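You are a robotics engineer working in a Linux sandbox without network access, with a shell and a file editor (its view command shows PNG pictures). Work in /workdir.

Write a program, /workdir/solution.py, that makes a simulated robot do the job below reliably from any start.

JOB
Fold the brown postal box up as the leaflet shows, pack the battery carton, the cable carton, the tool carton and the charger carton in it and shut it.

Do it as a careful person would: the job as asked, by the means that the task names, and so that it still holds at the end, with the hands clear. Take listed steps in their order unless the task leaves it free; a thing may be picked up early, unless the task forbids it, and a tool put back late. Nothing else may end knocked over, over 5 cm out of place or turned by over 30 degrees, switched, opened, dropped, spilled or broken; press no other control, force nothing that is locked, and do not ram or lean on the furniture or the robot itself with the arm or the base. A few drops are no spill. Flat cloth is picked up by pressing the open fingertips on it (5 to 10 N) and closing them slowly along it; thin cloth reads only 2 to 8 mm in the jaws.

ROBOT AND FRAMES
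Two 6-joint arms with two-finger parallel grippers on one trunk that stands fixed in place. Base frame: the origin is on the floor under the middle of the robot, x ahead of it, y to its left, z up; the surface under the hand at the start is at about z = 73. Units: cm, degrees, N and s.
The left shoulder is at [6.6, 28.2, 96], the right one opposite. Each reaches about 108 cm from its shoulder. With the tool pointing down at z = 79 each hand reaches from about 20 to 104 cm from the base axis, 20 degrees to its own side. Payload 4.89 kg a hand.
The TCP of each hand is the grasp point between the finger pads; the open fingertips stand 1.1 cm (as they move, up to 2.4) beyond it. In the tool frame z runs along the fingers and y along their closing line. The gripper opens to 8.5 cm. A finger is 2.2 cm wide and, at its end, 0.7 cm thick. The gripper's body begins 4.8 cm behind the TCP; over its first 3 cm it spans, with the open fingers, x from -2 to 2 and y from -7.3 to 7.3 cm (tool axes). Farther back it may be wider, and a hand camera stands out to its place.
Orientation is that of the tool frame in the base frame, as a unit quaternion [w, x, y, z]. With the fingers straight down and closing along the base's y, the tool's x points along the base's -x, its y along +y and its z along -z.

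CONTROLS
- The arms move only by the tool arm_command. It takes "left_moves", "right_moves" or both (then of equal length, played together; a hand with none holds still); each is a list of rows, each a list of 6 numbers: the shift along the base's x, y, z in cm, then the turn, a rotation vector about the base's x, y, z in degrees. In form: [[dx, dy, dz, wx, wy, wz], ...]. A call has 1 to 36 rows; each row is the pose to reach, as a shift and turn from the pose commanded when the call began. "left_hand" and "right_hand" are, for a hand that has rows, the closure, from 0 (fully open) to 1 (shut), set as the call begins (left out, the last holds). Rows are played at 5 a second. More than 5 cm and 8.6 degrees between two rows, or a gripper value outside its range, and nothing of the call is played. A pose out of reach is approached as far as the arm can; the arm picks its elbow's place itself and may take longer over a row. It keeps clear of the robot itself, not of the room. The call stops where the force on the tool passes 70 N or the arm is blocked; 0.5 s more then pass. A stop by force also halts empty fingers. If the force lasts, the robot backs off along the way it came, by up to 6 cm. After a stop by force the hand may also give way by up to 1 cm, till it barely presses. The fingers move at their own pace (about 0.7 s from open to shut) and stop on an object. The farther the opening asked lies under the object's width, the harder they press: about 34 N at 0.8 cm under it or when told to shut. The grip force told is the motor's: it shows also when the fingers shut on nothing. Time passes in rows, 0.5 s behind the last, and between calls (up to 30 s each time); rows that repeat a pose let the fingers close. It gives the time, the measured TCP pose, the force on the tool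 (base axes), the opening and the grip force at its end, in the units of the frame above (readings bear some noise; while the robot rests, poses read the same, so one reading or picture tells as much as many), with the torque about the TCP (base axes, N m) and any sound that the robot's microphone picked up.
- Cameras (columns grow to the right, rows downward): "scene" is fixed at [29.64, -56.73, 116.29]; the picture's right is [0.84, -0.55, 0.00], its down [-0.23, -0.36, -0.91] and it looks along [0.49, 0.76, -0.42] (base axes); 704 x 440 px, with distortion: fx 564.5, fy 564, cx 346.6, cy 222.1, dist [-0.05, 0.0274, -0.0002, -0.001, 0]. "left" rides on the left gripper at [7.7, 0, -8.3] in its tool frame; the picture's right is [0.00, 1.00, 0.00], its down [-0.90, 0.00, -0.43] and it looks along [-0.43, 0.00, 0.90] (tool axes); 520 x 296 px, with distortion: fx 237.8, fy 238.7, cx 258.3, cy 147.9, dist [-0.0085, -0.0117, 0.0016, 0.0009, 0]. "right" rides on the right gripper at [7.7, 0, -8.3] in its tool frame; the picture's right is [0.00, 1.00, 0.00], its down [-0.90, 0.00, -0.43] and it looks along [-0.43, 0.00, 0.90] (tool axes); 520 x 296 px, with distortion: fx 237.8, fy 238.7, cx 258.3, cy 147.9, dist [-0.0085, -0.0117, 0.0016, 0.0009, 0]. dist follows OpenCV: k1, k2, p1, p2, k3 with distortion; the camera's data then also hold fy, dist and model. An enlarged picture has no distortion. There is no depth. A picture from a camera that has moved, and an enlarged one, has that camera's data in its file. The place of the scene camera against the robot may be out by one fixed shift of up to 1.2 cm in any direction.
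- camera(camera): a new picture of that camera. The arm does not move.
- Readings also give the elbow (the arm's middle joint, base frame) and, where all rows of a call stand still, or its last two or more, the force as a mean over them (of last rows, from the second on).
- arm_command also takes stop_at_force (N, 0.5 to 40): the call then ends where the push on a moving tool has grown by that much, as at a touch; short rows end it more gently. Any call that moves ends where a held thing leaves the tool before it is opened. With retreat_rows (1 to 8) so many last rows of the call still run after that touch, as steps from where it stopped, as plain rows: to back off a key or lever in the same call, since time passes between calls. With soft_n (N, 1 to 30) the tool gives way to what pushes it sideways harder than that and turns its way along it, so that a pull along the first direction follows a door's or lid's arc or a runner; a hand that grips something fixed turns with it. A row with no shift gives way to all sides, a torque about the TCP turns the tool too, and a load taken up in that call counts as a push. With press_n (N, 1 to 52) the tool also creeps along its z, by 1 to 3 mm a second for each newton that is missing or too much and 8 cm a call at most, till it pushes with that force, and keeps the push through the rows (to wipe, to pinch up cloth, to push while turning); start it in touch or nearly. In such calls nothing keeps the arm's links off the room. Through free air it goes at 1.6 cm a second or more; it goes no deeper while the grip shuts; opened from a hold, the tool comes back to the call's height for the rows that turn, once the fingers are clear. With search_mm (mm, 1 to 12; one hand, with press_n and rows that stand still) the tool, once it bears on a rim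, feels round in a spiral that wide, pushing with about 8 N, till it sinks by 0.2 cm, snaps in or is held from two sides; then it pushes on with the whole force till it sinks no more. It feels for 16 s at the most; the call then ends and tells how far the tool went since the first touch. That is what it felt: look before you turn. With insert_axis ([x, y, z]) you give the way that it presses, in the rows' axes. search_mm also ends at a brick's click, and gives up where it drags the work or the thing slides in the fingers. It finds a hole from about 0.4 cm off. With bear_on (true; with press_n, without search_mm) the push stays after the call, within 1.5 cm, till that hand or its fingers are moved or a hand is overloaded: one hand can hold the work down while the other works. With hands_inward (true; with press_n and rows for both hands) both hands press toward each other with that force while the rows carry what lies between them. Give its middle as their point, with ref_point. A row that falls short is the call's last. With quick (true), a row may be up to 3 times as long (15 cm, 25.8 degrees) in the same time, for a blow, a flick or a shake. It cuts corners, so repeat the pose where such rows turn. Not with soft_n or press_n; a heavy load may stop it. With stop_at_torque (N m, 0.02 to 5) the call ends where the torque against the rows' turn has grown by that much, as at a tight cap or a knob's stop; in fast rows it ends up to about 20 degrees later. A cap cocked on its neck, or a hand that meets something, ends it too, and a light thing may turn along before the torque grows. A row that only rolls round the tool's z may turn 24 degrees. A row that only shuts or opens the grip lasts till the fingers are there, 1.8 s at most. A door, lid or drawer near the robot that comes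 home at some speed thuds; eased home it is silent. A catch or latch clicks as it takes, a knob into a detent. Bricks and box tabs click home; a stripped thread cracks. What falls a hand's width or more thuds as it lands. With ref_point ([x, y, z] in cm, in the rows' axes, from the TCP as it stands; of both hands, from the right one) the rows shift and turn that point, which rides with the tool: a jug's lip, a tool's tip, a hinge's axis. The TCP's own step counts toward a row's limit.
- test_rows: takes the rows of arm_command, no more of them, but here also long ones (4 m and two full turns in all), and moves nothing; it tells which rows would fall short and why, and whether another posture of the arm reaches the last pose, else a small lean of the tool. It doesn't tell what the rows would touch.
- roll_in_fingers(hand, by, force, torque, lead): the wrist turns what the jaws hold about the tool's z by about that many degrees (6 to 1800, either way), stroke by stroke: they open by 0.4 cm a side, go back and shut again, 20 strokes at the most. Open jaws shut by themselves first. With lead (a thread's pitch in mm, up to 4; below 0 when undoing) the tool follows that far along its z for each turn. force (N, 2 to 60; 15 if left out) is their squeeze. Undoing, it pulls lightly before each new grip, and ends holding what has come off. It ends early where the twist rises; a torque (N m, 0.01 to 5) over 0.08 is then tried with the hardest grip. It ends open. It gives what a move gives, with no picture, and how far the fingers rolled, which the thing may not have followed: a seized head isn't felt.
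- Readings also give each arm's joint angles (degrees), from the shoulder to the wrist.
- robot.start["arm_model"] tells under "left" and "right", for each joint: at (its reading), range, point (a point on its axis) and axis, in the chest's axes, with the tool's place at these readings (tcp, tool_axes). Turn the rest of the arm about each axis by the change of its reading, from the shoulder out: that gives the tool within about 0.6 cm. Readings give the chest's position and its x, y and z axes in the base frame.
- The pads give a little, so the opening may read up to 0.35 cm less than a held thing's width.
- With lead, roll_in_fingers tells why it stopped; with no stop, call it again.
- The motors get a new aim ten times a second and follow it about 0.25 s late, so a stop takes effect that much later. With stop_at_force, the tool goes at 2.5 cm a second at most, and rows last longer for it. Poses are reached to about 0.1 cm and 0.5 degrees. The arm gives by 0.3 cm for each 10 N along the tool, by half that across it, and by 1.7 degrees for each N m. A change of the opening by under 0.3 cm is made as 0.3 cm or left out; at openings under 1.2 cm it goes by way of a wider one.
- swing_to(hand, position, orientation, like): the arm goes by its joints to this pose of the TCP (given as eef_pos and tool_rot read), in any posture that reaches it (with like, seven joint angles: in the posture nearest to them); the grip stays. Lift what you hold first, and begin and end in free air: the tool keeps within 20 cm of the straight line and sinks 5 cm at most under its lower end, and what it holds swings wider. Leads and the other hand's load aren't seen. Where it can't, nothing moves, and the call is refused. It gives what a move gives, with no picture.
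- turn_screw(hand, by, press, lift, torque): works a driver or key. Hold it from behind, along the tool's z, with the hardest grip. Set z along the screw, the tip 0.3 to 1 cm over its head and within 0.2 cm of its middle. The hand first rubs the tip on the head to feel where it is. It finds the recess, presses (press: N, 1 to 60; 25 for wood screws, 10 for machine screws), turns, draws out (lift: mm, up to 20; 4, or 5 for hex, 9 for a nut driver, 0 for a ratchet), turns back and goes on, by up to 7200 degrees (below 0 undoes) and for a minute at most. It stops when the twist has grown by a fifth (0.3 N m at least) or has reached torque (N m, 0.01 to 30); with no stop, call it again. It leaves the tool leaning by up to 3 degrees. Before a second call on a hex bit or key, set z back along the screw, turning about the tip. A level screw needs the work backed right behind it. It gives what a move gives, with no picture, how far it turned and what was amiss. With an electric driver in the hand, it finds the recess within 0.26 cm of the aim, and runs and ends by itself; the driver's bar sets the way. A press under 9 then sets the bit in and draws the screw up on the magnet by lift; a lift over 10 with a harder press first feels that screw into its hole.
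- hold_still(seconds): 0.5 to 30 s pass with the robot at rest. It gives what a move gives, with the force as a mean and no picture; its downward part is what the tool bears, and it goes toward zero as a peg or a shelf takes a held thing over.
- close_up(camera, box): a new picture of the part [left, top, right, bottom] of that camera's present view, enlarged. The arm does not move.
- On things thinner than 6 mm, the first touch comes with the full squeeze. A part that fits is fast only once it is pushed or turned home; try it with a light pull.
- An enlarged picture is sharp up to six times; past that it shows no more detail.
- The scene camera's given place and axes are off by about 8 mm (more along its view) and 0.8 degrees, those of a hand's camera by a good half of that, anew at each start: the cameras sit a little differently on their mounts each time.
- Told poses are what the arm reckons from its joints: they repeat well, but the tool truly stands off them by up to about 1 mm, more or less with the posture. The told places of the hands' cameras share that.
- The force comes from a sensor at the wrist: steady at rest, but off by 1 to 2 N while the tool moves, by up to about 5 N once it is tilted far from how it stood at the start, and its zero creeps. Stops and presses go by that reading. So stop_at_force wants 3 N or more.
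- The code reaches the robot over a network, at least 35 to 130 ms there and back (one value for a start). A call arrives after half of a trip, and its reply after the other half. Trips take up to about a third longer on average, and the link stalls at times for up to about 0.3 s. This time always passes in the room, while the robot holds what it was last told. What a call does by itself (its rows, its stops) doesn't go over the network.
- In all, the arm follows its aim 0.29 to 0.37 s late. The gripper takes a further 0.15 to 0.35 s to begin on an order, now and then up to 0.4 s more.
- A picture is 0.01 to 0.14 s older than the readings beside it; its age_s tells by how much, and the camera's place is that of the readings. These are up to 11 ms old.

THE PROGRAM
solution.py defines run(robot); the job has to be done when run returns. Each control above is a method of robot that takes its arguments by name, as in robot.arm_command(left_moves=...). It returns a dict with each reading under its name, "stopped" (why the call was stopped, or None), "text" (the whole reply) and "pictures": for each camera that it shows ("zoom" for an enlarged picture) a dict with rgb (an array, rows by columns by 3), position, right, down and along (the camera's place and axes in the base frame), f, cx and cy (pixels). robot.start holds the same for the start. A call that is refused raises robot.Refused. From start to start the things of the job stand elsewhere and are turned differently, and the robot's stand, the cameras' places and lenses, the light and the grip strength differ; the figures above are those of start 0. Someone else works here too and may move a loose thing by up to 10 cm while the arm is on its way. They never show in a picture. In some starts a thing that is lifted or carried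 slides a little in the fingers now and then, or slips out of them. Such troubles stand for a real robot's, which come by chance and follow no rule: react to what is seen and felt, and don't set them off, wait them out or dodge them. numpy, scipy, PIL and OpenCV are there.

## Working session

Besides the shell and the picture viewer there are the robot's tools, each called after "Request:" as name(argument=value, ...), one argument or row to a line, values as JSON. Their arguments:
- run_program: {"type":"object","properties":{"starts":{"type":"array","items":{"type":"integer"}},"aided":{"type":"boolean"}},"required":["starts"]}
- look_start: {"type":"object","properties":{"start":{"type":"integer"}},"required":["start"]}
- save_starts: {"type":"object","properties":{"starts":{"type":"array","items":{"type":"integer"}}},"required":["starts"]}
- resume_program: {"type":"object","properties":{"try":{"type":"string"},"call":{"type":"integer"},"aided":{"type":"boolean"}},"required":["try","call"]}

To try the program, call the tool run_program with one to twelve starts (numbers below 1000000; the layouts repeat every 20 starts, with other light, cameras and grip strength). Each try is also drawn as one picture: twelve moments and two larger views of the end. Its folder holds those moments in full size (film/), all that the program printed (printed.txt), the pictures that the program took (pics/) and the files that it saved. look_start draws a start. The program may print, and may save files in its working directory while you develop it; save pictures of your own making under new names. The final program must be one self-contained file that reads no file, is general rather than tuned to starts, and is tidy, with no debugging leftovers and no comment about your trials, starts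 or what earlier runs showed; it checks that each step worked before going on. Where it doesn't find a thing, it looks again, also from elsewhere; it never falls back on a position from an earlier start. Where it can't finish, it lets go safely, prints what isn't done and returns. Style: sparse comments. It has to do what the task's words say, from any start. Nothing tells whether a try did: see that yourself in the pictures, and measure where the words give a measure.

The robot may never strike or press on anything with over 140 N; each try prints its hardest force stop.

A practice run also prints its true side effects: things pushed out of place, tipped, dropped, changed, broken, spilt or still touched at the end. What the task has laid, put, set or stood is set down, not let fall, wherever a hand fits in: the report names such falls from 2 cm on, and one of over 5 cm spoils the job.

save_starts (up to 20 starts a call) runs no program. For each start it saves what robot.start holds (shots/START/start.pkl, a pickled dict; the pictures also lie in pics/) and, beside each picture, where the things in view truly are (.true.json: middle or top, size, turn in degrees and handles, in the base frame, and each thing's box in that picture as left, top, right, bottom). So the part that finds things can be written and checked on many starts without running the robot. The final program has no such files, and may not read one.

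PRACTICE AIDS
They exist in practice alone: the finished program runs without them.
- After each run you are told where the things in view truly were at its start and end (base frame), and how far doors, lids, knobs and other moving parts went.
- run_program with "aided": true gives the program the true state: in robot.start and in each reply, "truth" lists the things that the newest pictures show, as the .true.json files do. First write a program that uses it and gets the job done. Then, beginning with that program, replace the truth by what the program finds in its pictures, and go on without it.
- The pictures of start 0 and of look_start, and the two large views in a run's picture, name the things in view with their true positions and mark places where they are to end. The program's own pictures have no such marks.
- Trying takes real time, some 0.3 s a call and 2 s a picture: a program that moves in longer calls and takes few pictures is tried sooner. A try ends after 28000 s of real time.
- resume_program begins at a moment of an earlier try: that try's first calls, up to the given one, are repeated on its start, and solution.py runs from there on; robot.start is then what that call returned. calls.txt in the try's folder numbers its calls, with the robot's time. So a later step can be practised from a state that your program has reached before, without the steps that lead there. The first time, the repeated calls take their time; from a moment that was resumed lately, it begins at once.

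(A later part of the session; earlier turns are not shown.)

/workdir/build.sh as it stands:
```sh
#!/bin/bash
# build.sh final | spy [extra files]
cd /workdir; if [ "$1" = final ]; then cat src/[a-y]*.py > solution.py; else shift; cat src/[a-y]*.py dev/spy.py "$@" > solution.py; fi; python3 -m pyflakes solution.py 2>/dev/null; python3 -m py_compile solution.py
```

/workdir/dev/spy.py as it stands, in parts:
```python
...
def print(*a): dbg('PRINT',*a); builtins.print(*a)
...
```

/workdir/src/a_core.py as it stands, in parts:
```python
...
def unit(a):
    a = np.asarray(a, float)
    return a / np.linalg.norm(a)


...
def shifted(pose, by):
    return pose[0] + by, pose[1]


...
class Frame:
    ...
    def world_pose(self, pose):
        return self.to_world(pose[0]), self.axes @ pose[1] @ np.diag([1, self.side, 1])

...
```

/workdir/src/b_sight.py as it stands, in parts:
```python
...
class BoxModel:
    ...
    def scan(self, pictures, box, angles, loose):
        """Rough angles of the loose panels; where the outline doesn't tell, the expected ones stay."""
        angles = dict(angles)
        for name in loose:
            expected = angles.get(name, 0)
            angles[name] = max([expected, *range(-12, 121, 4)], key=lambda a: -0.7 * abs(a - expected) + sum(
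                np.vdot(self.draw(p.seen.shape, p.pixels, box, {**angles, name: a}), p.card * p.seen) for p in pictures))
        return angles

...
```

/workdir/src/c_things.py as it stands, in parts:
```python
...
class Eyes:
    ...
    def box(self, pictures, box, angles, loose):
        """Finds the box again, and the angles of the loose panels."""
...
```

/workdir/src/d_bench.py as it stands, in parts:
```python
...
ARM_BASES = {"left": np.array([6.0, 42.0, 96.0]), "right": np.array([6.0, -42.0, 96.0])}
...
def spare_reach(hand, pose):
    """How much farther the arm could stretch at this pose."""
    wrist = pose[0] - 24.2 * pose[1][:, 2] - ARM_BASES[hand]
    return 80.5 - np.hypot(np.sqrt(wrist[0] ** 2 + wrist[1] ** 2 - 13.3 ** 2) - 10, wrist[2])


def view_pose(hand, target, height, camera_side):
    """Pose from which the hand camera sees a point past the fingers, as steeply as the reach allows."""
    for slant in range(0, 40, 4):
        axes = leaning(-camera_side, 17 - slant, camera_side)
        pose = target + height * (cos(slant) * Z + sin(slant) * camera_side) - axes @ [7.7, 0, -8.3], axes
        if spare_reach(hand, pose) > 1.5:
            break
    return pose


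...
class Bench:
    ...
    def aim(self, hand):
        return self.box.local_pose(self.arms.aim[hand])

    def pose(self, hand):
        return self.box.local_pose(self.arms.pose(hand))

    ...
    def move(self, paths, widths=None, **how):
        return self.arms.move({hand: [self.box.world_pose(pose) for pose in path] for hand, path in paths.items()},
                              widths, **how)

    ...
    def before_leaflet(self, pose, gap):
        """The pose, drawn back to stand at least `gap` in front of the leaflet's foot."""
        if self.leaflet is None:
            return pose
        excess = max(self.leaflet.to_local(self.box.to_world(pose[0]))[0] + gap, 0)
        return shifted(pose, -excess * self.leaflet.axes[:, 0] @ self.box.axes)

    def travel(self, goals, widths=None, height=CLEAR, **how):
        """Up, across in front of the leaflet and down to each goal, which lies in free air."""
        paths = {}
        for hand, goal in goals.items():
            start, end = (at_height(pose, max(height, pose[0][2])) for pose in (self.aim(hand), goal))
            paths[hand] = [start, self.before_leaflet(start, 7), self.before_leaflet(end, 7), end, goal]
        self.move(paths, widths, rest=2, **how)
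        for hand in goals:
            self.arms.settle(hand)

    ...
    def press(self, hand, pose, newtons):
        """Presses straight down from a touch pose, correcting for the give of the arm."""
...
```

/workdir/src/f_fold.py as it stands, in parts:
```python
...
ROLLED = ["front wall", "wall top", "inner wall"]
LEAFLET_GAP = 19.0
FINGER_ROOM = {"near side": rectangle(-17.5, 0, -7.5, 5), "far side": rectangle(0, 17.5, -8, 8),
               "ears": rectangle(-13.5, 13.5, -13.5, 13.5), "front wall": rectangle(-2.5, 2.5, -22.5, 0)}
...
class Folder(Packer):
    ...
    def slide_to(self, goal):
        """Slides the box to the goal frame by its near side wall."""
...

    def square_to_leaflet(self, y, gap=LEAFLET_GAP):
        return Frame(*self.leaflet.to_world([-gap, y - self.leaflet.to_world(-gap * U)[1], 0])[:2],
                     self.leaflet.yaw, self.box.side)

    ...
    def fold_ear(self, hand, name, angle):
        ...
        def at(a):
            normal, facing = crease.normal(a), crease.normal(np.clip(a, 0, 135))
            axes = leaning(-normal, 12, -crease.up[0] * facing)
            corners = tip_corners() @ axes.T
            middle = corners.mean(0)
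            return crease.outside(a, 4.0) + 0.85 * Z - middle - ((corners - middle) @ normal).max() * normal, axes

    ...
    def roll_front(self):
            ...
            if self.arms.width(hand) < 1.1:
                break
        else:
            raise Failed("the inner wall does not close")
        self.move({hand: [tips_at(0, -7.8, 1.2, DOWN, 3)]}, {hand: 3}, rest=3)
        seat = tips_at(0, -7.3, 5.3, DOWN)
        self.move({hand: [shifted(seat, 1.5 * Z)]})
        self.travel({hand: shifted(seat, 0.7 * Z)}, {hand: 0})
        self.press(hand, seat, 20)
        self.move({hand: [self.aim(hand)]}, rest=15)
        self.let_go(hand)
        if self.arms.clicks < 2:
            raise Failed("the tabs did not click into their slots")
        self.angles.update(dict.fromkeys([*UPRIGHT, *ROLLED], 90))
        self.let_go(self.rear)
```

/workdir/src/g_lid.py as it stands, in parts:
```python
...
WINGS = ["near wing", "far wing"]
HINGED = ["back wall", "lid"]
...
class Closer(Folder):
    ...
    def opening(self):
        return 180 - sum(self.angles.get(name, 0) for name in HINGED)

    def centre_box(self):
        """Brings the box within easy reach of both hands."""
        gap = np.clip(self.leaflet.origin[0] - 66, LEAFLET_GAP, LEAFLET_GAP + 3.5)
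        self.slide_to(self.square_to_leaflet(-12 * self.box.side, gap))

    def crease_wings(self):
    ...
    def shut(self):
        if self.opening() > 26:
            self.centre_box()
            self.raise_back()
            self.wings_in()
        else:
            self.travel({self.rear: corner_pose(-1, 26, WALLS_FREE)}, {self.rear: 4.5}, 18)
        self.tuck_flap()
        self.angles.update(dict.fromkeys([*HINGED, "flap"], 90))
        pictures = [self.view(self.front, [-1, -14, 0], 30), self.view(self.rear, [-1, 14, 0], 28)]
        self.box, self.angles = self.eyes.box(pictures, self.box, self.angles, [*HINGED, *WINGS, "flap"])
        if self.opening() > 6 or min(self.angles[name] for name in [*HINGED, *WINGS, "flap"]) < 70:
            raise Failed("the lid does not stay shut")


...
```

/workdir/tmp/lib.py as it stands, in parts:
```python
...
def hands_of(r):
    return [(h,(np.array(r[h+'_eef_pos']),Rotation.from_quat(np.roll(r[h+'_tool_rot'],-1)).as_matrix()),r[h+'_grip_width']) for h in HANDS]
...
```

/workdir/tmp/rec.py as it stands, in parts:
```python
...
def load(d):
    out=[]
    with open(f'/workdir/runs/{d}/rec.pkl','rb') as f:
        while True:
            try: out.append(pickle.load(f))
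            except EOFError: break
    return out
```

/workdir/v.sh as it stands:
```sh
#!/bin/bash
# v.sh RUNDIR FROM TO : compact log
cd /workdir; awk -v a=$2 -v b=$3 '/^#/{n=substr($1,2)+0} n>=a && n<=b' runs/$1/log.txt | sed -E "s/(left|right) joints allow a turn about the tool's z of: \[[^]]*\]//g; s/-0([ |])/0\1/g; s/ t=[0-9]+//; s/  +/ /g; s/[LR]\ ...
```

```bash
cd /workdir && ./v.sh 035_start7 48 75 | grep -v FIND
```

```text
#48 raise_side.hold.press:  R(3 -1 44|3.8) 
#49 look.view.travel:  R(2 -1 44|3.8) 
 FIT look.box.fit 0.91 [70.0 2.3 -2.1] err [ 0.01 -0.04] 
#51 raise_panel.pry.travel: post[98.5 -1.9 86.3 -92] L(0 0 0|0.0) R(0 -2 42|3.8) 
#52 raise_panel.pry.sink: L(0 0 0|0.0) R(0 -2 42|3.8) 
#53 raise_side.raise_panel.pry: Rs=2 L(16 -2 0|0.0) R(-8 -3 46|3.7) 
#54 raise_side.raise_panel.pry: L(17 -1 0|0.0) R(-8 -3 47|3.7) 
#55 raise_side.raise_panel.pry: Rs=3 L(20 -2 0|0.0) R(-8 -2 47|3.7) 
#56 raise_side.raise_panel.pry: Rs=52 L(8 1 2|0.0) R(-7 -2 46|3.7) 
#57 raise_side.raise_panel.pry: Rs=24 L(0 0 0|0.0) R(-1 -1 44|3.7) 
#58 raise_side.raise_panel.bend: L(0 0 0|0.0) R(-1 -1 44|3.8) left hand out of reach, approached as far as the arm can: row 4 (row 4: joint 3 at its end (1 is at the shoulder); short 
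PRINT Could not raise the sides: left hand out of reach, approached as far as the arm can
#59 withdraw: L(0 1 0|0.0) R(-1 -2 44|3.8) 
#60 withdraw.grip: L(0 0 0|1.5) R(-1 -2 44|3.8) 
#61 withdraw: L(0 0 0|1.5) R(-1 -2 44|3.8) 
#62 withdraw.grip: L(0 0 -1|1.5) R(0 -2 -1|5.3) 
#63 withdraw.travel: L(0 0 0|1.5) R(0 -2 -1|5.3) left hand out of reach, approached as far as the arm can: row 2 (row 2: joint 3 at its end (1 is at the shoulder); short 
#64 take_stock.pair:  R(0 -2 -2|8.5) left hand out of reach, approached as far as the arm can: row 2 (row 2: joint 3 at its end (1 is at the shoulder); short 
PRINT Could not raise the sides: left hand out of reach, approached as far as the arm can
#65 withdraw:  R(0 -2 -2|8.5) 
#66 withdraw.grip:  R(0 -2 -1|8.5) 
#67 withdraw:  R(0 -2 -1|8.5) 
#68 withdraw.grip:  R(0 -2 -2|8.5) 
#69 withdraw.travel:  R(0 -2 -1|8.5) left hand out of reach, approached as far as the arm can: row 2 (row 2: joint 3 at its end (1 is at the shoulder); short 
#70 take_stock.pair:  R(-1 -2 -1|8.5) left hand out of reach, approached as far as the arm can: row 1 (row 1: joint 3 at its end (1 is at the shoulder); short 
PRINT Could not raise the sides: left hand out of reach, approached as far as the arm can
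#71 withdraw:  R(0 -2 -2|8.5) 
#72 withdraw.grip:  R(0 -2 -2|8.5) 
#73 withdraw:  R(0 -2 -2|8.5) 
#74 withdraw.grip:  R(0 -2 -2|8.5) 
#75 withdraw.travel:  R(0 -2 -1|8.5) left hand out of reach, approached as far as the arm can: row 1 (row 1: joint 3 at its end (1 is at the shoulder); short 
```

```bash
cd /workdir/tmp && cat > t1.py <<'E'
from lib import *
from rec import load
for n,name,kw,r in load('035_start7'):
    k=[k for k in r if 'out of reach' in k]
    if k and n<65:
        h=hands_of(r)[0]; print(n,spare_reach('left',h[1]),h[1][0],r['left_joint angles'],r[k[0]])
for d in sorted(glob.glob('/workdir/runs/035_*')):
    d=d.split('/')[-1]; m=[(spare_reach(h,p),n,h,r[h+'_joint angles'][3]) for n,name,kw,r in load(d) if 'left_eef_pos' in r for h,p,w in hands_of(r)]
    print(d,sorted(m)[:2])
E
python3 t1.py; cat rec.py looks.py
```

```text
58 -0.6886101221969767 [85.5   6.24 75.92] [14.6, 83.2, 0.0, 6.0, 76.8, 87.2, 12.2] row 4 (row 4: joint 3 at its end (1 is at the shoulder); short by 1.0 cm and 2.0 degrees)
63 -0.7604887636629485 [85.28  6.31 79.59] [14.6, 82.2, 0.0, 2.5, 72.4, 87.3, 12.2] row 2 (row 2: joint 3 at its end (1 is at the shoulder); short by 1.9 cm and 0.0 degrees)
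64 -0.6144023726465377 [85.12  6.38 82.85] [14.5, 79.3, 0.0, 3.8, 71.3, 87.1, 12.1] row 2 (row 2: joint 3 at its end (1 is at the shoulder); short by 1.7 cm and 0.0 degrees)
035_start0 [(np.float64(1.5225739489346495), 33, 'right', 21.4), (np.float64(1.5783630374887707), 31, 'right', 21.2)]
035_start13 [(np.float64(8.405567188040507), 1, 'left', 49.2), (np.float64(8.420362388436942), 1, 'right', 49.3)]
035_start2 [(np.float64(8.45966128202842), 1, 'right', 49.5), (np.float64(8.460775732727015), 1, 'left', 49.5)]
035_start3 [(np.float64(8.34466536956576), 1, 'left', 49.1), (np.float64(8.469809120769327), 1, 'right', 49.6)]
035_start7 [(np.float64(-0.7604887636629485), 63, 'left', 2.5), (np.float64(-0.7366746908500801), 62, 'left', 7.1)]
035_start8 [(np.float64(8.384858990242307), 328, 'right', 49.3), (np.float64(8.387710750123844), 325, 'left', 49.3)]
import pickle,numpy as np
np.set_printoptions(precision=2,suppress=True,linewidth=200)
def load(d):
    out=[]
    with open(f'/workdir/runs/{d}/rec.pkl','rb') as f:
        while True:
            try: out.append(pickle.load(f))
            except EOFError: break
    return out
import pickle,numpy as np,cv2
np.set_printoptions(precision=2,suppress=True,linewidth=200)
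def looks(d):
    out=[]
    with open(f'/workdir/runs/{d}/looks.pkl','rb') as f:
        while True:
            try: out.append(pickle.load(f))
            except EOFError: break
    for l in out: l['pic']=list(l['reply']['pictures'].values())[0]
    return out
def sheet(ims,cols,path,scale=1):
    ims=[cv2.resize(i if i.ndim==3 else np.dstack([i]*3),None,fx=scale,fy=scale,interpolation=cv2.INTER_AREA if scale<1 else cv2.INTER_CUBIC) for i in ims]
    h=max(i.shape[0] for i in ims); w=max(i.shape[1] for i in ims); rows=-(-len(ims)//cols)
    S=np.zeros((rows*h,cols*w,3),np.uint8)
    for k,i in enumerate(ims): S[k//cols*h:k//cols*h+i.shape[0],k%cols*w:k%cols*w+i.shape[1]]=i
    cv2.imwrite(path,S[...,::-1])
```

```bash
cd /workdir && python3 - <<'E'
import re
def sub(f,a,b,n=1):
    s=open(f).read(); assert s.count(a)>=1,(f,a); open(f,'w').write(s.replace(a,b))
sub('src/b_sight.py','range(-12, 121, 4)','range(-12, 97, 4)')
sub('src/d_bench.py','''def view_pose(''','''def within_reach(hand, pose):
    short = max(0.5 - spare_reach(hand, pose), 0)
    return shifted(pose, 1.1 * short * unit((ARM_BASES[hand] - pose[0]) * [1, 1, 0]))


def view_pose(''')
sub('src/d_bench.py','''            paths[hand] = [start, self.before_leaflet(start, 7), self.before_leaflet(end, 7), end, goal]
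        self.move(paths, widths, rest=2, **how)
''','''            way = [start, self.before_leaflet(start, 7), self.before_leaflet(end, 7), end]
            paths[hand] = [within_reach(hand, self.box.world_pose(pose)) for pose in way] + [self.box.world_pose(goal)]
        self.arms.move(paths, widths, rest=2, **how)
''')
sub('src/f_fold.py','''    def square_to_leaflet(self, y, gap=LEAFLET_GAP):
''','''    def square_to_leaflet(self, y):
        """A box frame within reach that leaves room for a hand in front of the leaflet."""
        gap = np.clip(self.leaflet.origin[0] - 66, 19, 24)
''')
sub('src/f_fold.py','LEAFLET_GAP = 19.0\n','')
sub('src/f_fold.py','np.clip(a, 0, 135)','np.clip(a, 0, 125)')
sub('src/f_fold.py','''        self.press(hand, seat, 20)
        self.move({hand: [self.aim(hand)]}, rest=15)
''','''        self.press(hand, seat, 26)
        self.move({hand: [self.aim(hand)]}, rest=25)
''')
sub('src/g_lid.py','''        gap = np.clip(self.leaflet.origin[0] - 66, LEAFLET_GAP, LEAFLET_GAP + 3.5)
        self.slide_to(self.square_to_leaflet(-12 * self.box.side, gap))
''','''        self.slide_to(self.square_to_leaflet(-12 * self.box.side))
''')
sub('src/g_lid.py','''self.angles, [*HINGED, *WINGS, "flap"])
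        if self.opening() > 6 or min(self.angles[name] for name in [*HINGED, *WINGS, "flap"]) < 70:
''','''self.angles, HINGED)
        if self.opening() > 6:
''')
E
./build.sh spy; cd tmp && ls /workdir/shots; timeout 500 python3 ../dev/fake.py 7 | cut -c1-150 | tail -30
```

```text
0
1
10
11
12
13
14
15
16
17
18
19
2
3
4
5
6
7
8
9
raise_side.raise_panel.pry call 43 t=109 hands 1.4 arms 10.3 leaflet 6.6
roll_front call 96 t=283 hands 1.2 arms 11.2 leaflet 18.0
roll_front call 97 t=284 hands 1.4 arms 11.5 leaflet 18.0
deliver left battery carton [-3.6  3.2  0.3]
deliver left cable carton [4.  3.4 0.3]
deliver right tool carton [-3.05 -2.7   0.3 ]
deliver right charger carton [ 4.6 -2.7  0.3]
crease_flap.raise_panel.bend call 215 t=566 hands 1.3 arms 11.5 leaflet 18.0
crease_flap.raise_panel.bend call 216 t=568 hands 1.3 arms 11.5 leaflet 18.0
crease_flap.raise_panel.bend call 217 t=570 hands 1.3 arms 11.5 leaflet 18.0
shut.tuck_flap call 255 t=664 hands 1.4 arms 8.2 leaflet 20.0
The box is folded, packed and shut.
calls 261 time 683.3000000000006
```

Request:
run_program(
  starts=[1,4,5,6,7,9,10,11],
  aided=true,
)

```text
start 1: the program ran to its end; ended at 745 s after 321 calls; force stops 0; side effects: none; picture: runs/036_start1/film.png
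truly, at the start (base frame, cm): brown postal box middle [56.6, 6.8, 73.1], turned 3.0 degrees; battery carton middle [48.9, 44.1, 73.8], turned -65.0 degrees; brown postal box inside top [56.6, 7.0, 73.3], turned 3.0 degrees; cable carton middle [72.4, 46.9, 74.0], turned 83.0 degrees; tool carton middle [64.9, -32.2, 73.9], turned -44.0 degrees; charger carton middle [72.4, -18.5, 74.2], turned 129.0 degrees; brown postal box inner wall middle [57.4, -9.3, 73.1], turned to 0.0 degrees (shut 90.0, open 0.0); brown postal box wall top middle [57.3, -6.6, 73.1], turned to -0.0 degrees (shut 90.0, open 0.0); brown postal box front wall middle [57.1, -3.8, 73.1], turned to -0.0 degrees (shut 90.0, open 0.0); brown postal box left front ear middle [46.0, -4.5, 73.1], turned to -0.0 degrees (shut 90.0, open 0.0); brown postal box right front ear middle [68.2, -3.4, 73.1], turned to -0.0 degrees (shut 90.0, open 0.0); brown postal box left side middle [45.5, 6.2, 73.1], turned to 0.0 degrees (shut 90.0, open 0.0); brown postal box right side middle [67.7, 7.4, 73.1], turned to 0.0 degrees (shut 90.0, open 0.0); brown postal box right lid wing middle [65.6, 28.3, 73.1], turned to 0.0 degrees (shut 90.0, open 0.0); brown postal box lid flap middle [55.0, 37.1, 73.1], turned to 0.0 degrees (shut 90.0, open 0.0); brown postal box lid middle [55.5, 27.5, 73.1], turned to 0.0 degrees (shut 90.0, open 0.0)
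truly, at the end (base frame, cm): brown postal box inside top [55.1, -11.8, 73.3], turned 1.0 degrees; brown postal box wall top middle [55.2, -19.9, 78.1], turned to 89.9 degrees (shut 90.0, open 0.0); brown postal box back wall middle [55.0, -3.9, 75.6], turned to 90.5 degrees (shut 90.0, open 0.0); brown postal box lid flap middle [55.2, -19.1, 76.1], turned to 92.6 degrees (shut 90.0, open 0.0); brown postal box front wall middle [55.3, -20.2, 75.6], turned to 89.4 degrees (shut 90.0, open 0.0); brown postal box lid middle [55.1, -11.6, 78.1], turned to 89.2 degrees (shut 90.0, open 0.0); brown postal box right lid wing middle [63.4, -11.8, 76.2], turned to 87.7 degrees (shut 90.0, open 0.0); brown postal box right side middle [63.8, -11.9, 75.6], turned to 89.2 degrees (shut 90.0, open 0.0); brown postal box left lid wing middle [46.8, -12.0, 76.2], turned to 87.8 degrees (shut 90.0, open 0.0); brown postal box left side middle [46.5, -12.1, 75.6], turned to 89.5 degrees (shut 90.0, open 0.0); new screen middle [57.5, -44.5, 74.0], turned -90.0 degrees; postal box leaflet middle [83.7, 8.4, 86.3], turned -89.0 degrees; wooden parts rest middle [57.5, -44.5, 73.4], turned -90.0 degrees; red pressure pad middle [66.5, -44.5, 74.3], turned -90.0 degrees; open yellow phone middle [48.5, -44.5, 74.3], turned -90.0 degrees; clamp base middle [63.5, -66.0, 76.0], turned -90.0 degrees
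truly, parts that move: brown postal box inner wall turns from 90 (shut) to 0 (open) degrees: 0 at the start, 0 to 109.2 on the way, 89.2 at the end; brown postal box wall top turns from 90 (shut) to 0 (open) degrees: -0 at the start, -0 to 98.1 on the way, 89.9 at the end; brown postal box front wall turns from 90 (shut) to 0 (open) degrees: -0 at the start, -0.1 to 92.5 on the way, 89.4 at the end; brown postal box left front ear turns from 90 (shut) to 0 (open) degrees: -0 at the start, -27.9 to 158.2 on the way, 89.6 at the end; brown postal box right front ear turns from 90 (shut) to 0 (open) degrees: -0 at the start, -21.4 to 152.8 on the way, 89.6 at the end; brown postal box left side turns from 90 (shut) to 0 (open) degrees: 0 at the start, 0 to 146.3 on the way, 89.5 at the end; brown postal box right side turns from 90 (shut) to 0 (open) degrees: 0 at the start, 0 to 143.8 on the way, 89.2 at the end; brown postal box right lid wing turns from 90 (shut) to 0 (open) degrees: 0 at the start, 0 to 99.2 on the way, 87.7 at the end
The box is folded, packed and shut.

start 4: the program ran to its end; ended at 796 s after 331 calls; force stops 0; side effects: none; picture: runs/036_start4/film.png
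truly, at the start (base frame, cm): brown postal box middle [61.8, -2.7, 73.1], turned 20.0 degrees; battery carton middle [56.3, 35.7, 73.8], turned 90.0 degrees; brown postal box inside top [61.7, -2.5, 73.3], turned 20.0 degrees; cable carton middle [68.1, 37.0, 74.0], turned 106.0 degrees; tool carton middle [64.8, -31.4, 73.9], turned 180.0 degrees; charger carton middle [73.7, -26.8, 74.2], turned -38.0 degrees; brown postal box right lid wing middle [64.2, 20.5, 73.1], turned to 0.0 degrees (shut 90.0, open 0.0); brown postal box lid middle [54.8, 16.8, 73.1], turned to -0.0 degrees (shut 90.0, open 0.0); brown postal box right back ear middle [68.7, 11.0, 73.1], turned to 0.0 degrees (shut 90.0, open 0.0); brown postal box lid flap middle [51.6, 25.9, 73.1], turned to 0.0 degrees (shut 90.0, open 0.0); brown postal box back wall middle [58.2, 7.3, 73.1], turned to -0.0 degrees (shut 90.0, open 0.0); brown postal box inner wall middle [67.3, -17.9, 73.1], turned to -0.0 degrees (shut 90.0, open 0.0); brown postal box wall top middle [66.3, -15.3, 73.1], turned to -0.0 degrees (shut 90.0, open 0.0); brown postal box front wall middle [65.4, -12.7, 73.1], turned to -0.0 degrees (shut 90.0, open 0.0); brown postal box left front ear middle [55.0, -16.5, 73.1], turned to -0.0 degrees (shut 90.0, open 0.0); brown postal box left lid wing middle [45.2, 13.7, 73.1], turned to 0.0 degrees (shut 90.0, open 0.0)
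truly, at the end (base frame, cm): brown postal box middle [60.8, -12.2, 73.1], turned 3.0 degrees; brown postal box inside top [60.7, -12.1, 73.3], turned 3.0 degrees; brown postal box wall top middle [61.1, -20.1, 78.0], turned to 94.0 degrees (shut 90.0, open 0.0); brown postal box back wall middle [60.4, -4.1, 75.6], turned to 90.5 degrees (shut 90.0, open 0.0); brown postal box lid flap middle [61.1, -19.3, 76.1], turned to 92.9 degrees (shut 90.0, open 0.0); brown postal box front wall middle [61.1, -20.4, 75.6], turned to 89.4 degrees (shut 90.0, open 0.0); brown postal box inner wall middle [61.1, -19.7, 75.6], turned to 85.1 degrees (shut 90.0, open 0.0); brown postal box lid middle [60.7, -11.8, 78.1], turned to 89.1 degrees (shut 90.0, open 0.0); brown postal box right lid wing middle [69.0, -11.7, 76.2], turned to 87.8 degrees (shut 90.0, open 0.0); brown postal box right side middle [69.4, -11.8, 75.6], turned to 89.7 degrees (shut 90.0, open 0.0); brown postal box left lid wing middle [52.5, -12.5, 76.2], turned to 87.8 degrees (shut 90.0, open 0.0); brown postal box left side middle [52.1, -12.7, 75.6], turned to 89.7 degrees (shut 90.0, open 0.0); postal box leaflet middle [89.1, 3.3, 86.3], turned -89.0 degrees; new screen middle [62.5, -54.5, 74.0], turned -90.0 degrees; red pressure pad middle [71.5, -54.5, 74.3], turned -90.0 degrees; wooden parts rest middle [62.5, -54.5, 73.4], turned -90.0 degrees
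truly, parts that move: brown postal box right lid wing turns from 90 (shut) to 0 (open) degrees: 0 at the start, 0 to 99.2 on the way, 87.8 at the end; brown postal box lid turns from 90 (shut) to 0 (open) degrees: -0 at the start, -0.8 to 89.1 on the way, 89.1 at the end; brown postal box right back ear turns from 90 (shut) to 0 (open) degrees: 0 at the start, -20.3 to 154.6 on the way, 90 at the end; brown postal box lid flap turns from 90 (shut) to 0 (open) degrees: 0 at the start, 0 to 158.4 on the way, 92.9 at the end; brown postal box back wall turns from 90 (shut) to 0 (open) degrees: -0 at the start, -0.2 to 90.5 on the way, 90.5 at the end; brown postal box inner wall turns from 90 (shut) to 0 (open) degrees: -0 at the start, -0 to 109.6 on the way, 85.1 at the end; brown postal box wall top turns from 90 (shut) to 0 (open) degrees: -0 at the start, -0 to 97.7 on the way, 94 at the end; brown postal box front wall turns from 90 (shut) to 0 (open) degrees: -0 at the start, -0.1 to 92.1 on the way, 89.4 at the end
The box is folded, packed and shut.

start 5: the program ran to its end; ended at 763 s after 317 calls; force stops 0; side effects: none; picture: runs/036_start5/film.png
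truly, at the start (base frame, cm): brown postal box middle [52.5, -5.9, 73.1], turned 14.0 degrees; battery carton middle [46.2, 33.7, 73.8], turned -73.0 degrees; brown postal box inside top [52.4, -5.8, 73.3], turned 14.0 degrees; cable carton middle [61.8, 33.8, 74.0], turned -98.0 degrees; tool carton middle [44.3, -39.8, 73.9], turned 53.0 degrees; charger carton middle [66.3, -28.3, 74.2], turned -122.0 degrees; brown postal box inner wall middle [56.3, -21.6, 73.1], turned to 0.0 degrees (shut 90.0, open 0.0); brown postal box wall top middle [55.7, -19.0, 73.1], turned to -0.0 degrees (shut 90.0, open 0.0); brown postal box front wall middle [55.0, -16.2, 73.1], turned to -0.0 degrees (shut 90.0, open 0.0); brown postal box right lid wing middle [57.2, 16.9, 73.1], turned to 0.0 degrees (shut 90.0, open 0.0); brown postal box right front ear middle [65.8, -13.7, 73.1], turned to -0.0 degrees (shut 90.0, open 0.0); brown postal box left front ear middle [44.3, -19.0, 73.1], turned to -0.0 degrees (shut 90.0, open 0.0); brown postal box lid flap middle [45.2, 23.6, 73.1], turned to 0.0 degrees (shut 90.0, open 0.0); brown postal box right back ear middle [60.7, 7.0, 73.1], turned to 0.0 degrees (shut 90.0, open 0.0); brown postal box lid middle [47.5, 14.2, 73.1], turned to 0.0 degrees (shut 90.0, open 0.0); postal box leaflet middle [78.4, 1.0, 86.3], turned -90.0 degrees
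truly, at the end (base frame, cm): brown postal box inside top [49.3, -11.8, 73.3], turned 4.0 degrees; brown postal box wall top middle [49.9, -19.8, 78.0], turned to 92.0 degrees (shut 90.0, open 0.0); brown postal box back wall middle [48.7, -3.8, 75.6], turned to 90.5 degrees (shut 90.0, open 0.0); brown postal box lid flap middle [49.8, -19.0, 76.2], turned to 95.4 degrees (shut 90.0, open 0.0); brown postal box front wall middle [49.9, -20.1, 75.6], turned to 89.4 degrees (shut 90.0, open 0.0); brown postal box lid middle [49.2, -11.5, 78.2], turned to 88.7 degrees (shut 90.0, open 0.0); brown postal box inner wall middle [49.8, -19.4, 75.6], turned to 87.2 degrees (shut 90.0, open 0.0); brown postal box right lid wing middle [57.5, -11.2, 76.3], turned to 87.7 degrees (shut 90.0, open 0.0); brown postal box right side middle [57.9, -11.3, 75.6], turned to 89.4 degrees (shut 90.0, open 0.0); brown postal box left lid wing middle [41.0, -12.5, 76.3], turned to 87.8 degrees (shut 90.0, open 0.0); brown postal box left side middle [40.6, -12.6, 75.6], turned to 89.7 degrees (shut 90.0, open 0.0); postal box leaflet middle [78.4, 1.0, 86.3], turned -90.0 degrees; new screen middle [52.5, -54.5, 74.0], turned -90.0 degrees; wooden parts rest middle [52.5, -54.5, 73.4], turned -90.0 degrees; red pressure pad middle [61.5, -54.5, 74.3], turned -90.0 degrees; open yellow phone middle [43.5, -54.5, 74.3], turned -90.0 degrees
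truly, parts that move: brown postal box inner wall turns from 90 (shut) to 0 (open) degrees: 0 at the start, 0 to 109.6 on the way, 87.2 at the end; brown postal box wall top turns from 90 (shut) to 0 (open) degrees: -0 at the start, -0 to 97.8 on the way, 92 at the end; brown postal box front wall turns from 90 (shut) to 0 (open) degrees: -0 at the start, -0.1 to 91.7 on the way, 89.4 at the end; brown postal box right lid wing turns from 90 (shut) to 0 (open) degrees: 0 at the start, 0 to 100.1 on the way, 87.7 at the end; brown postal box right front ear turns from 90 (shut) to 0 (open) degrees: -0 at the start, -24.9 to 154.6 on the way, 89.6 at the end; brown postal box left front ear turns from 90 (shut) to 0 (open) degrees: -0 at the start, -27.9 to 156.3 on the way, 89.6 at the end; brown postal box lid flap turns from 90 (shut) to 0 (open) degrees: 0 at the start, 0 to 162.6 on the way, 95.4 at the end; brown postal box right back ear turns from 90 (shut) to 0 (open) degrees: 0 at the start, -24.8 to 154.4 on the way, 90 at the end
The box is folded, packed and shut.

start 6: the program ran to its end; ended at 763 s after 328 calls; force stops 0; side effects: none; picture: runs/036_start6/film.png
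truly, at the start (base frame, cm): brown postal box middle [61.1, -14.4, 73.1], turned 12.0 degrees; battery carton middle [50.8, 24.9, 73.8], turned 65.0 degrees; brown postal box inside top [61.1, -14.2, 73.3], turned 12.0 degrees; cable carton middle [79.1, 14.3, 74.0], turned 157.0 degrees; tool carton middle [77.2, -46.7, 73.9], turned 171.0 degrees; charger carton middle [69.0, -42.1, 74.2], turned 175.0 degrees; brown postal box lid middle [56.7, 5.8, 73.1], turned to 0.0 degrees (shut 90.0, open 0.0); brown postal box lid flap middle [54.6, 15.3, 73.1], turned to 0.0 degrees (shut 90.0, open 0.0); brown postal box left front ear middle [52.6, -27.3, 73.1], turned to -0.0 degrees (shut 90.0, open 0.0); brown postal box left lid wing middle [46.8, 4.0, 73.1], turned to 0.0 degrees (shut 90.0, open 0.0); brown postal box right lid wing middle [66.5, 8.3, 73.1], turned to 0.0 degrees (shut 90.0, open 0.0); brown postal box inner wall middle [64.6, -30.2, 73.1], turned to 0.0 degrees (shut 90.0, open 0.0); brown postal box wall top middle [64.0, -27.5, 73.1], turned to -0.0 degrees (shut 90.0, open 0.0); brown postal box back wall middle [58.8, -4.0, 73.1], turned to -0.0 degrees (shut 90.0, open 0.0); brown postal box front wall middle [63.4, -24.8, 73.1], turned to -0.0 degrees (shut 90.0, open 0.0); brown postal box left back ear middle [48.0, -6.4, 73.1], turned to 0.0 degrees (shut 90.0, open 0.0)
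truly, at the end (base frame, cm): brown postal box inside top [58.7, -12.0, 73.3], turned -2.0 degrees; brown postal box wall top middle [58.4, -20.1, 78.0], turned to 92.7 degrees (shut 90.0, open 0.0); brown postal box back wall middle [59.0, -4.1, 75.6], turned to 90.5 degrees (shut 90.0, open 0.0); brown postal box lid flap middle [58.5, -19.3, 76.2], turned to 93.0 degrees (shut 90.0, open 0.0); brown postal box front wall middle [58.4, -20.4, 75.6], turned to 89.4 degrees (shut 90.0, open 0.0); brown postal box inner wall middle [58.4, -19.7, 75.6], turned to 86.5 degrees (shut 90.0, open 0.0); brown postal box lid middle [58.7, -11.8, 78.1], turned to 89.0 degrees (shut 90.0, open 0.0); brown postal box right lid wing middle [67.0, -12.4, 76.2], turned to 87.7 degrees (shut 90.0, open 0.0); brown postal box right side middle [67.4, -12.5, 75.6], turned to 89.5 degrees (shut 90.0, open 0.0); brown postal box left lid wing middle [50.5, -11.8, 76.2], turned to 87.8 degrees (shut 90.0, open 0.0); brown postal box left side middle [50.1, -11.9, 75.6], turned to 89.5 degrees (shut 90.0, open 0.0); postal box leaflet middle [87.1, -14.8, 86.3], turned -94.0 degrees; new screen middle [62.5, -64.5, 74.0], turned -90.0 degrees; wooden parts rest middle [62.5, -64.5, 73.4], turned -90.0 degrees; open yellow phone middle [53.5, -64.5, 74.3], turned -90.0 degrees; red pressure pad middle [71.5, -64.5, 74.3], turned -90.0 degrees
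truly, parts that move: brown postal box lid turns from 90 (shut) to 0 (open) degrees: 0 at the start, -0.8 to 89 on the way, 89 at the end; brown postal box lid flap turns from 90 (shut) to 0 (open) degrees: 0 at the start, 0 to 158.6 on the way, 93 at the end; brown postal box left front ear turns from 90 (shut) to 0 (open) degrees: -0 at the start, -28.5 to 155.8 on the way, 89.6 at the end; brown postal box left lid wing turns from 90 (shut) to 0 (open) degrees: 0 at the start, 0 to 99.4 on the way, 87.8 at the end; brown postal box right lid wing turns from 90 (shut) to 0 (open) degrees: 0 at the start, 0 to 96 on the way, 87.7 at the end; brown postal box inner wall turns from 90 (shut) to 0 (open) degrees: 0 at the start, 0 to 105.8 on the way, 86.5 at the end; brown postal box wall top turns from 90 (shut) to 0 (open) degrees: -0 at the start, -0 to 97.5 on the way, 92.7 at the end; brown postal box back wall turns from 90 (shut) to 0 (open) degrees: -0 at the start, -0.2 to 90.5 on the way, 90.5 at the end
The box is folded, packed and shut.

start 7: the program ran to its end; ended at 746 s after 323 calls; force stops 0; side effects: none; picture: runs/036_start7/film.png
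truly, at the start (base frame, cm): brown postal box middle [67.3, 2.4, 73.1], turned -10.0 degrees; battery carton middle [64.2, 41.2, 73.8], turned -112.0 degrees; brown postal box inside top [67.3, 2.5, 73.3], turned -10.0 degrees; cable carton middle [89.6, 34.0, 74.0], turned -9.0 degrees; tool carton middle [72.6, -29.2, 73.9], turned 136.0 degrees; charger carton middle [82.5, -35.5, 74.2], turned -151.0 degrees; brown postal box inner wall middle [64.6, -13.6, 73.1], turned to 0.0 degrees (shut 90.0, open 0.0); brown postal box wall top middle [65.0, -10.9, 73.1], turned to -0.0 degrees (shut 90.0, open 0.0); brown postal box left front ear middle [54.5, -6.4, 73.1], turned to -0.0 degrees (shut 90.0, open 0.0); brown postal box front wall middle [65.5, -8.1, 73.1], turned to -0.0 degrees (shut 90.0, open 0.0); brown postal box right front ear middle [76.4, -10.1, 73.1], turned to -0.0 degrees (shut 90.0, open 0.0); brown postal box left lid wing middle [60.8, 24.8, 73.1], turned to 0.0 degrees (shut 90.0, open 0.0); brown postal box left side middle [56.3, 4.2, 73.1], turned to -0.0 degrees (shut 90.0, open 0.0); brown postal box left back ear middle [58.1, 14.6, 73.1], turned to 0.0 degrees (shut 90.0, open 0.0); brown postal box lid middle [70.7, 22.8, 73.1], turned to 0.0 degrees (shut 90.0, open 0.0); brown postal box lid flap middle [72.3, 32.3, 73.1], turned to 0.0 degrees (shut 90.0, open 0.0)
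truly, at the end (base frame, cm): brown postal box middle [65.6, -12.0, 73.1], turned 0.0 degrees; brown postal box inside top [65.6, -11.8, 73.3], turned 0.0 degrees; brown postal box wall top middle [65.6, -19.8, 78.0], turned to 93.5 degrees (shut 90.0, open 0.0); brown postal box back wall middle [65.6, -3.8, 75.6], turned to 90.5 degrees (shut 90.0, open 0.0); brown postal box lid flap middle [65.6, -19.1, 76.2], turned to 92.5 degrees (shut 90.0, open 0.0); brown postal box front wall middle [65.6, -20.2, 75.6], turned to 89.4 degrees (shut 90.0, open 0.0); brown postal box inner wall middle [65.6, -19.4, 75.6], turned to 85.6 degrees (shut 90.0, open 0.0); brown postal box lid middle [65.6, -11.5, 78.1], turned to 89.1 degrees (shut 90.0, open 0.0); brown postal box right lid wing middle [73.8, -11.8, 76.2], turned to 87.8 degrees (shut 90.0, open 0.0); brown postal box right side middle [74.2, -12.0, 75.6], turned to 89.6 degrees (shut 90.0, open 0.0); brown postal box left lid wing middle [57.3, -11.8, 76.2], turned to 87.8 degrees (shut 90.0, open 0.0); brown postal box left side middle [56.9, -12.0, 75.6], turned to 89.7 degrees (shut 90.0, open 0.0); postal box leaflet middle [98.5, -1.9, 86.3], turned -92.0 degrees; new screen middle [72.5, -49.5, 74.0], turned -90.0 degrees; open yellow phone middle [63.5, -49.5, 74.3], turned -90.0 degrees; wooden parts rest middle [72.5, -49.5, 73.4], turned -90.0 degrees
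truly, parts that move: brown postal box inner wall turns from 90 (shut) to 0 (open) degrees: 0 at the start, 0 to 109 on the way, 85.6 at the end; brown postal box wall top turns from 90 (shut) to 0 (open) degrees: -0 at the start, -0 to 97.3 on the way, 93.5 at the end; brown postal box left front ear turns from 90 (shut) to 0 (open) degrees: -0 at the start, -22.5 to 156.3 on the way, 89.6 at the end; brown postal box front wall turns from 90 (shut) to 0 (open) degrees: -0 at the start, -0.1 to 92.4 on the way, 89.4 at the end; brown postal box right front ear turns from 90 (shut) to 0 (open) degrees: -0 at the start, -21.3 to 155 on the way, 89.6 at the end; brown postal box left lid wing turns from 90 (shut) to 0 (open) degrees: 0 at the start, 0 to 98.4 on the way, 87.8 at the end; brown postal box left side turns from 90 (shut) to 0 (open) degrees: -0 at the start, -0 to 144.2 on the way, 89.7 at the end; brown postal box left back ear turns from 90 (shut) to 0 (open) degrees: 0 at the start, -22.5 to 156.3 on the way, 90 at the end
The box is folded, packed and shut.

start 9: the program ran to its end; ended at 741 s after 322 calls; force stops 0; side effects: none; picture: runs/036_start9/film.png
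truly, at the start (base frame, cm): brown postal box middle [64.7, -5.9, 73.1], turned 0.0 degrees; battery carton middle [73.5, 31.1, 73.8], turned 64.0 degrees; brown postal box inside top [64.7, -5.8, 73.3], turned 0.0 degrees; cable carton middle [57.8, 33.8, 74.0], turned 54.0 degrees; tool carton middle [51.9, -28.4, 73.9], turned 44.0 degrees; charger carton middle [78.2, -32.9, 74.2], turned 72.0 degrees; brown postal box left lid wing middle [54.7, 15.2, 73.1], turned to 0.0 degrees (shut 90.0, open 0.0); brown postal box lid middle [64.8, 14.8, 73.1], turned to 0.0 degrees (shut 90.0, open 0.0); brown postal box left back ear middle [53.6, 4.7, 73.1], turned to 0.0 degrees (shut 90.0, open 0.0); brown postal box lid flap middle [64.8, 24.4, 73.1], turned to 0.0 degrees (shut 90.0, open 0.0); brown postal box back wall middle [64.7, 4.7, 73.1], turned to -0.0 degrees (shut 90.0, open 0.0); brown postal box right lid wing middle [74.9, 15.0, 73.1], turned to 0.0 degrees (shut 90.0, open 0.0); red pressure pad middle [71.5, -54.5, 74.3], turned -90.0 degrees; brown postal box left side middle [53.5, -5.9, 73.1], turned to 0.0 degrees (shut 90.0, open 0.0); brown postal box inner wall middle [64.6, -22.1, 73.1], turned to 0.0 degrees (shut 90.0, open 0.0); new screen middle [62.5, -54.5, 74.0], turned -90.0 degrees
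truly, at the end (base frame, cm): brown postal box inside top [59.1, -11.7, 73.3], turned 1.0 degrees; brown postal box wall top middle [59.3, -19.7, 78.0], turned to 92.6 degrees (shut 90.0, open 0.0); brown postal box back wall middle [58.9, -3.8, 75.6], turned to 90.5 degrees (shut 90.0, open 0.0); brown postal box lid flap middle [59.2, -19.0, 76.1], turned to 93.5 degrees (shut 90.0, open 0.0); brown postal box front wall middle [59.3, -20.1, 75.6], turned to 89.4 degrees (shut 90.0, open 0.0); brown postal box inner wall middle [59.3, -19.4, 75.6], turned to 86.5 degrees (shut 90.0, open 0.0); brown postal box lid middle [59.1, -11.4, 78.1], turned to 89.2 degrees (shut 90.0, open 0.0); brown postal box right lid wing middle [67.4, -11.6, 76.2], turned to 87.8 degrees (shut 90.0, open 0.0); brown postal box right side middle [67.8, -11.7, 75.6], turned to 89.5 degrees (shut 90.0, open 0.0); brown postal box left lid wing middle [50.8, -11.9, 76.2], turned to 87.8 degrees (shut 90.0, open 0.0); brown postal box left side middle [50.4, -12.1, 75.6], turned to 89.7 degrees (shut 90.0, open 0.0); postal box leaflet middle [88.1, -1.0, 86.3], turned -91.0 degrees; new screen middle [62.5, -54.5, 74.0], turned -90.0 degrees; wooden parts rest middle [62.5, -54.5, 73.4], turned -90.0 degrees; red pressure pad middle [71.5, -54.5, 74.3], turned -90.0 degrees; open yellow phone middle [53.5, -54.5, 74.3], turned -90.0 degrees
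truly, parts that move: brown postal box left lid wing turns from 90 (shut) to 0 (open) degrees: 0 at the start, 0 to 99.1 on the way, 87.8 at the end; brown postal box lid turns from 90 (shut) to 0 (open) degrees: 0 at the start, -0.8 to 89.2 on the way, 89.2 at the end; brown postal box left back ear turns from 90 (shut) to 0 (open) degrees: 0 at the start, -24.4 to 154.5 on the way, 90 at the end; brown postal box lid flap turns from 90 (shut) to 0 (open) degrees: 0 at the start, 0 to 159.7 on the way, 93.5 at the end; brown postal box back wall turns from 90 (shut) to 0 (open) degrees: -0 at the start, -0.2 to 90.5 on the way, 90.5 at the end; brown postal box right lid wing turns from 90 (shut) to 0 (open) degrees: 0 at the start, 0 to 97 on the way, 87.8 at the end; brown postal box left side turns from 90 (shut) to 0 (open) degrees: 0 at the start, 0 to 144.9 on the way, 89.7 at the end; brown postal box inner wall turns from 90 (shut) to 0 (open) degrees: 0 at the start, 0 to 109.6 on the way, 86.5 at the end
The box is folded, packed and shut.

start 10: the program ran to its end; ended at 787 s after 318 calls; force stops 0; side effects: none; picture: runs/036_start10/film.png
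truly, at the start (base frame, cm): brown postal box middle [71.2, -7.6, 73.1], turned -2.0 degrees; battery carton middle [65.5, 31.5, 73.8], turned -132.0 degrees; brown postal box inside top [71.2, -7.4, 73.3], turned -2.0 degrees; cable carton middle [88.0, 25.9, 74.0], turned 167.0 degrees; tool carton middle [64.3, -34.4, 73.9], turned 21.0 degrees; charger carton middle [74.3, -37.2, 74.2], turned 129.0 degrees; brown postal box lid flap middle [72.0, 22.8, 73.1], turned to 0.0 degrees (shut 90.0, open 0.0); brown postal box lid middle [71.8, 13.1, 73.1], turned to 0.0 degrees (shut 90.0, open 0.0); brown postal box left lid wing middle [61.7, 13.7, 73.1], turned to 0.0 degrees (shut 90.0, open 0.0); brown postal box right lid wing middle [81.9, 13.2, 73.1], turned to 0.0 degrees (shut 90.0, open 0.0); brown postal box inner wall middle [70.7, -23.7, 73.1], turned to 0.0 degrees (shut 90.0, open 0.0); brown postal box wall top middle [70.8, -21.0, 73.1], turned to -0.0 degrees (shut 90.0, open 0.0); brown postal box back wall middle [71.5, 3.0, 73.1], turned to -0.0 degrees (shut 90.0, open 0.0); brown postal box front wall middle [70.9, -18.2, 73.1], turned to -0.0 degrees (shut 90.0, open 0.0); brown postal box left back ear middle [60.4, 3.3, 73.1], turned to 0.0 degrees (shut 90.0, open 0.0); brown postal box left front ear middle [59.8, -18.0, 73.1], turned to -0.0 degrees (shut 90.0, open 0.0)
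truly, at the end (base frame, cm): brown postal box inside top [66.5, -12.1, 73.3], turned 2.0 degrees; brown postal box wall top middle [66.8, -20.1, 78.0], turned to 90.6 degrees (shut 90.0, open 0.0); brown postal box back wall middle [66.1, -4.1, 75.6], turned to 90.5 degrees (shut 90.0, open 0.0); brown postal box lid flap middle [66.8, -19.3, 76.2], turned to 92.7 degrees (shut 90.0, open 0.0); brown postal box front wall middle [66.8, -20.4, 75.6], turned to 89.4 degrees (shut 90.0, open 0.0); brown postal box lid middle [66.5, -11.8, 78.1], turned to 89.0 degrees (shut 90.0, open 0.0); brown postal box right lid wing middle [74.7, -11.8, 76.2], turned to 87.7 degrees (shut 90.0, open 0.0); brown postal box right side middle [75.2, -11.9, 75.6], turned to 89.2 degrees (shut 90.0, open 0.0); brown postal box left lid wing middle [58.2, -12.4, 76.2], turned to 87.8 degrees (shut 90.0, open 0.0); brown postal box left side middle [57.8, -12.6, 75.6], turned to 89.8 degrees (shut 90.0, open 0.0); postal box leaflet middle [98.2, -2.6, 86.3], turned -89.0 degrees; new screen middle [72.5, -59.5, 74.0], turned -90.0 degrees; wooden parts rest middle [72.5, -59.5, 73.4], turned -90.0 degrees; open yellow phone middle [63.5, -59.5, 74.3], turned -90.0 degrees; red pressure pad middle [81.5, -59.5, 74.3], turned -90.0 degrees
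truly, parts that move: brown postal box lid flap turns from 90 (shut) to 0 (open) degrees: 0 at the start, 0 to 158 on the way, 92.7 at the end; brown postal box lid turns from 90 (shut) to 0 (open) degrees: 0 at the start, -0.7 to 89 on the way, 89 at the end; brown postal box left lid wing turns from 90 (shut) to 0 (open) degrees: 0 at the start, 0 to 97.5 on the way, 87.8 at the end; brown postal box right lid wing turns from 90 (shut) to 0 (open) degrees: 0 at the start, 0 to 112.3 on the way, 87.7 at the end; brown postal box inner wall turns from 90 (shut) to 0 (open) degrees: 0 at the start, 0 to 109 on the way, 88.6 at the end; brown postal box wall top turns from 90 (shut) to 0 (open) degrees: -0 at the start, -0 to 97.5 on the way, 90.6 at the end; brown postal box back wall turns from 90 (shut) to 0 (open) degrees: -0 at the start, -0.2 to 90.5 on the way, 90.5 at the end; brown postal box front wall turns from 90 (shut) to 0 (open) degrees: -0 at the start, -0.1 to 92.1 on the way, 89.4 at the end
The box is folded, packed and shut.

start 11: the program ran to its end; ended at 770 s after 315 calls; force stops 0; side effects: none; picture: runs/036_start11/film.png
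truly, at the start (base frame, cm): brown postal box middle [54.1, 4.7, 73.1], turned 1.0 degrees; battery carton middle [42.0, 40.5, 73.8], turned 22.0 degrees; brown postal box inside top [54.1, 4.9, 73.3], turned 1.0 degrees; cable carton middle [68.2, 41.0, 74.0], turned -48.0 degrees; tool carton middle [50.7, -32.8, 73.9], turned 105.0 degrees; charger carton middle [64.1, -21.8, 74.2], turned 162.0 degrees; brown postal box right lid wing middle [63.8, 25.9, 73.1], turned to 0.0 degrees (shut 90.0, open 0.0); brown postal box inner wall middle [54.4, -11.5, 73.1], turned to 0.0 degrees (shut 90.0, open 0.0); brown postal box right front ear middle [65.4, -5.9, 73.1], turned to -0.0 degrees (shut 90.0, open 0.0); brown postal box wall top middle [54.3, -8.7, 73.1], turned to -0.0 degrees (shut 90.0, open 0.0); postal box leaflet middle [79.0, 0.7, 86.3], turned -89.0 degrees; brown postal box front wall middle [54.3, -5.9, 73.1], turned to -0.0 degrees (shut 90.0, open 0.0); brown postal box lid flap middle [53.6, 35.0, 73.1], turned to 0.0 degrees (shut 90.0, open 0.0); brown postal box right back ear middle [65.0, 15.4, 73.1], turned to 0.0 degrees (shut 90.0, open 0.0); brown postal box lid middle [53.7, 25.4, 73.1], turned to 0.0 degrees (shut 90.0, open 0.0); red pressure pad middle [61.5, -49.5, 74.3], turned -90.0 degrees
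truly, at the end (base frame, cm): brown postal box middle [50.6, -12.1, 73.1], turned 2.0 degrees; brown postal box inside top [50.6, -11.9, 73.3], turned 2.0 degrees; brown postal box wall top middle [50.8, -19.9, 78.1], turned to 90.3 degrees (shut 90.0, open 0.0); brown postal box back wall middle [50.4, -3.9, 75.6], turned to 90.5 degrees (shut 90.0, open 0.0); brown postal box lid flap middle [50.8, -19.1, 76.1], turned to 93.4 degrees (shut 90.0, open 0.0); brown postal box front wall middle [50.8, -20.2, 75.6], turned to 89.4 degrees (shut 90.0, open 0.0); brown postal box lid middle [50.6, -11.6, 78.1], turned to 89.2 degrees (shut 90.0, open 0.0); brown postal box right lid wing middle [58.9, -11.7, 76.2], turned to 87.7 degrees (shut 90.0, open 0.0); brown postal box right side middle [59.3, -11.8, 75.6], turned to 89.2 degrees (shut 90.0, open 0.0); brown postal box left lid wing middle [42.3, -12.2, 76.2], turned to 87.8 degrees (shut 90.0, open 0.0); brown postal box left side middle [41.9, -12.3, 75.6], turned to 89.8 degrees (shut 90.0, open 0.0); postal box leaflet middle [79.0, 0.7, 86.3], turned -89.0 degrees; new screen middle [52.5, -49.5, 74.0], turned -90.0 degrees; wooden parts rest middle [52.5, -49.5, 73.4], turned -90.0 degrees; red pressure pad middle [61.5, -49.5, 74.3], turned -90.0 degrees; open yellow phone middle [43.5, -49.5, 74.3], turned -90.0 degrees
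truly, parts that move: brown postal box right lid wing turns from 90 (shut) to 0 (open) degrees: 0 at the start, 0 to 98.4 on the way, 87.7 at the end; brown postal box inner wall turns from 90 (shut) to 0 (open) degrees: 0 at the start, 0 to 108.3 on the way, 88.9 at the end; brown postal box right front ear turns from 90 (shut) to 0 (open) degrees: -0 at the start, -20.1 to 156.3 on the way, 89.6 at the end; brown postal box wall top turns from 90 (shut) to 0 (open) degrees: -0 at the start, -0 to 97.3 on the way, 90.3 at the end; brown postal box front wall turns from 90 (shut) to 0 (open) degrees: -0 at the start, -0.1 to 92.1 on the way, 89.4 at the end; brown postal box lid flap turns from 90 (shut) to 0 (open) degrees: 0 at the start, 0 to 159.2 on the way, 93.4 at the end; brown postal box right back ear turns from 90 (shut) to 0 (open) degrees: 0 at the start, -20.1 to 155.1 on the way, 90 at the end; brown postal box lid turns from 90 (shut) to 0 (open) degrees: 0 at the start, -0.8 to 89.2 on the way, 89.2 at the end
The box is folded, packed and shut.
```

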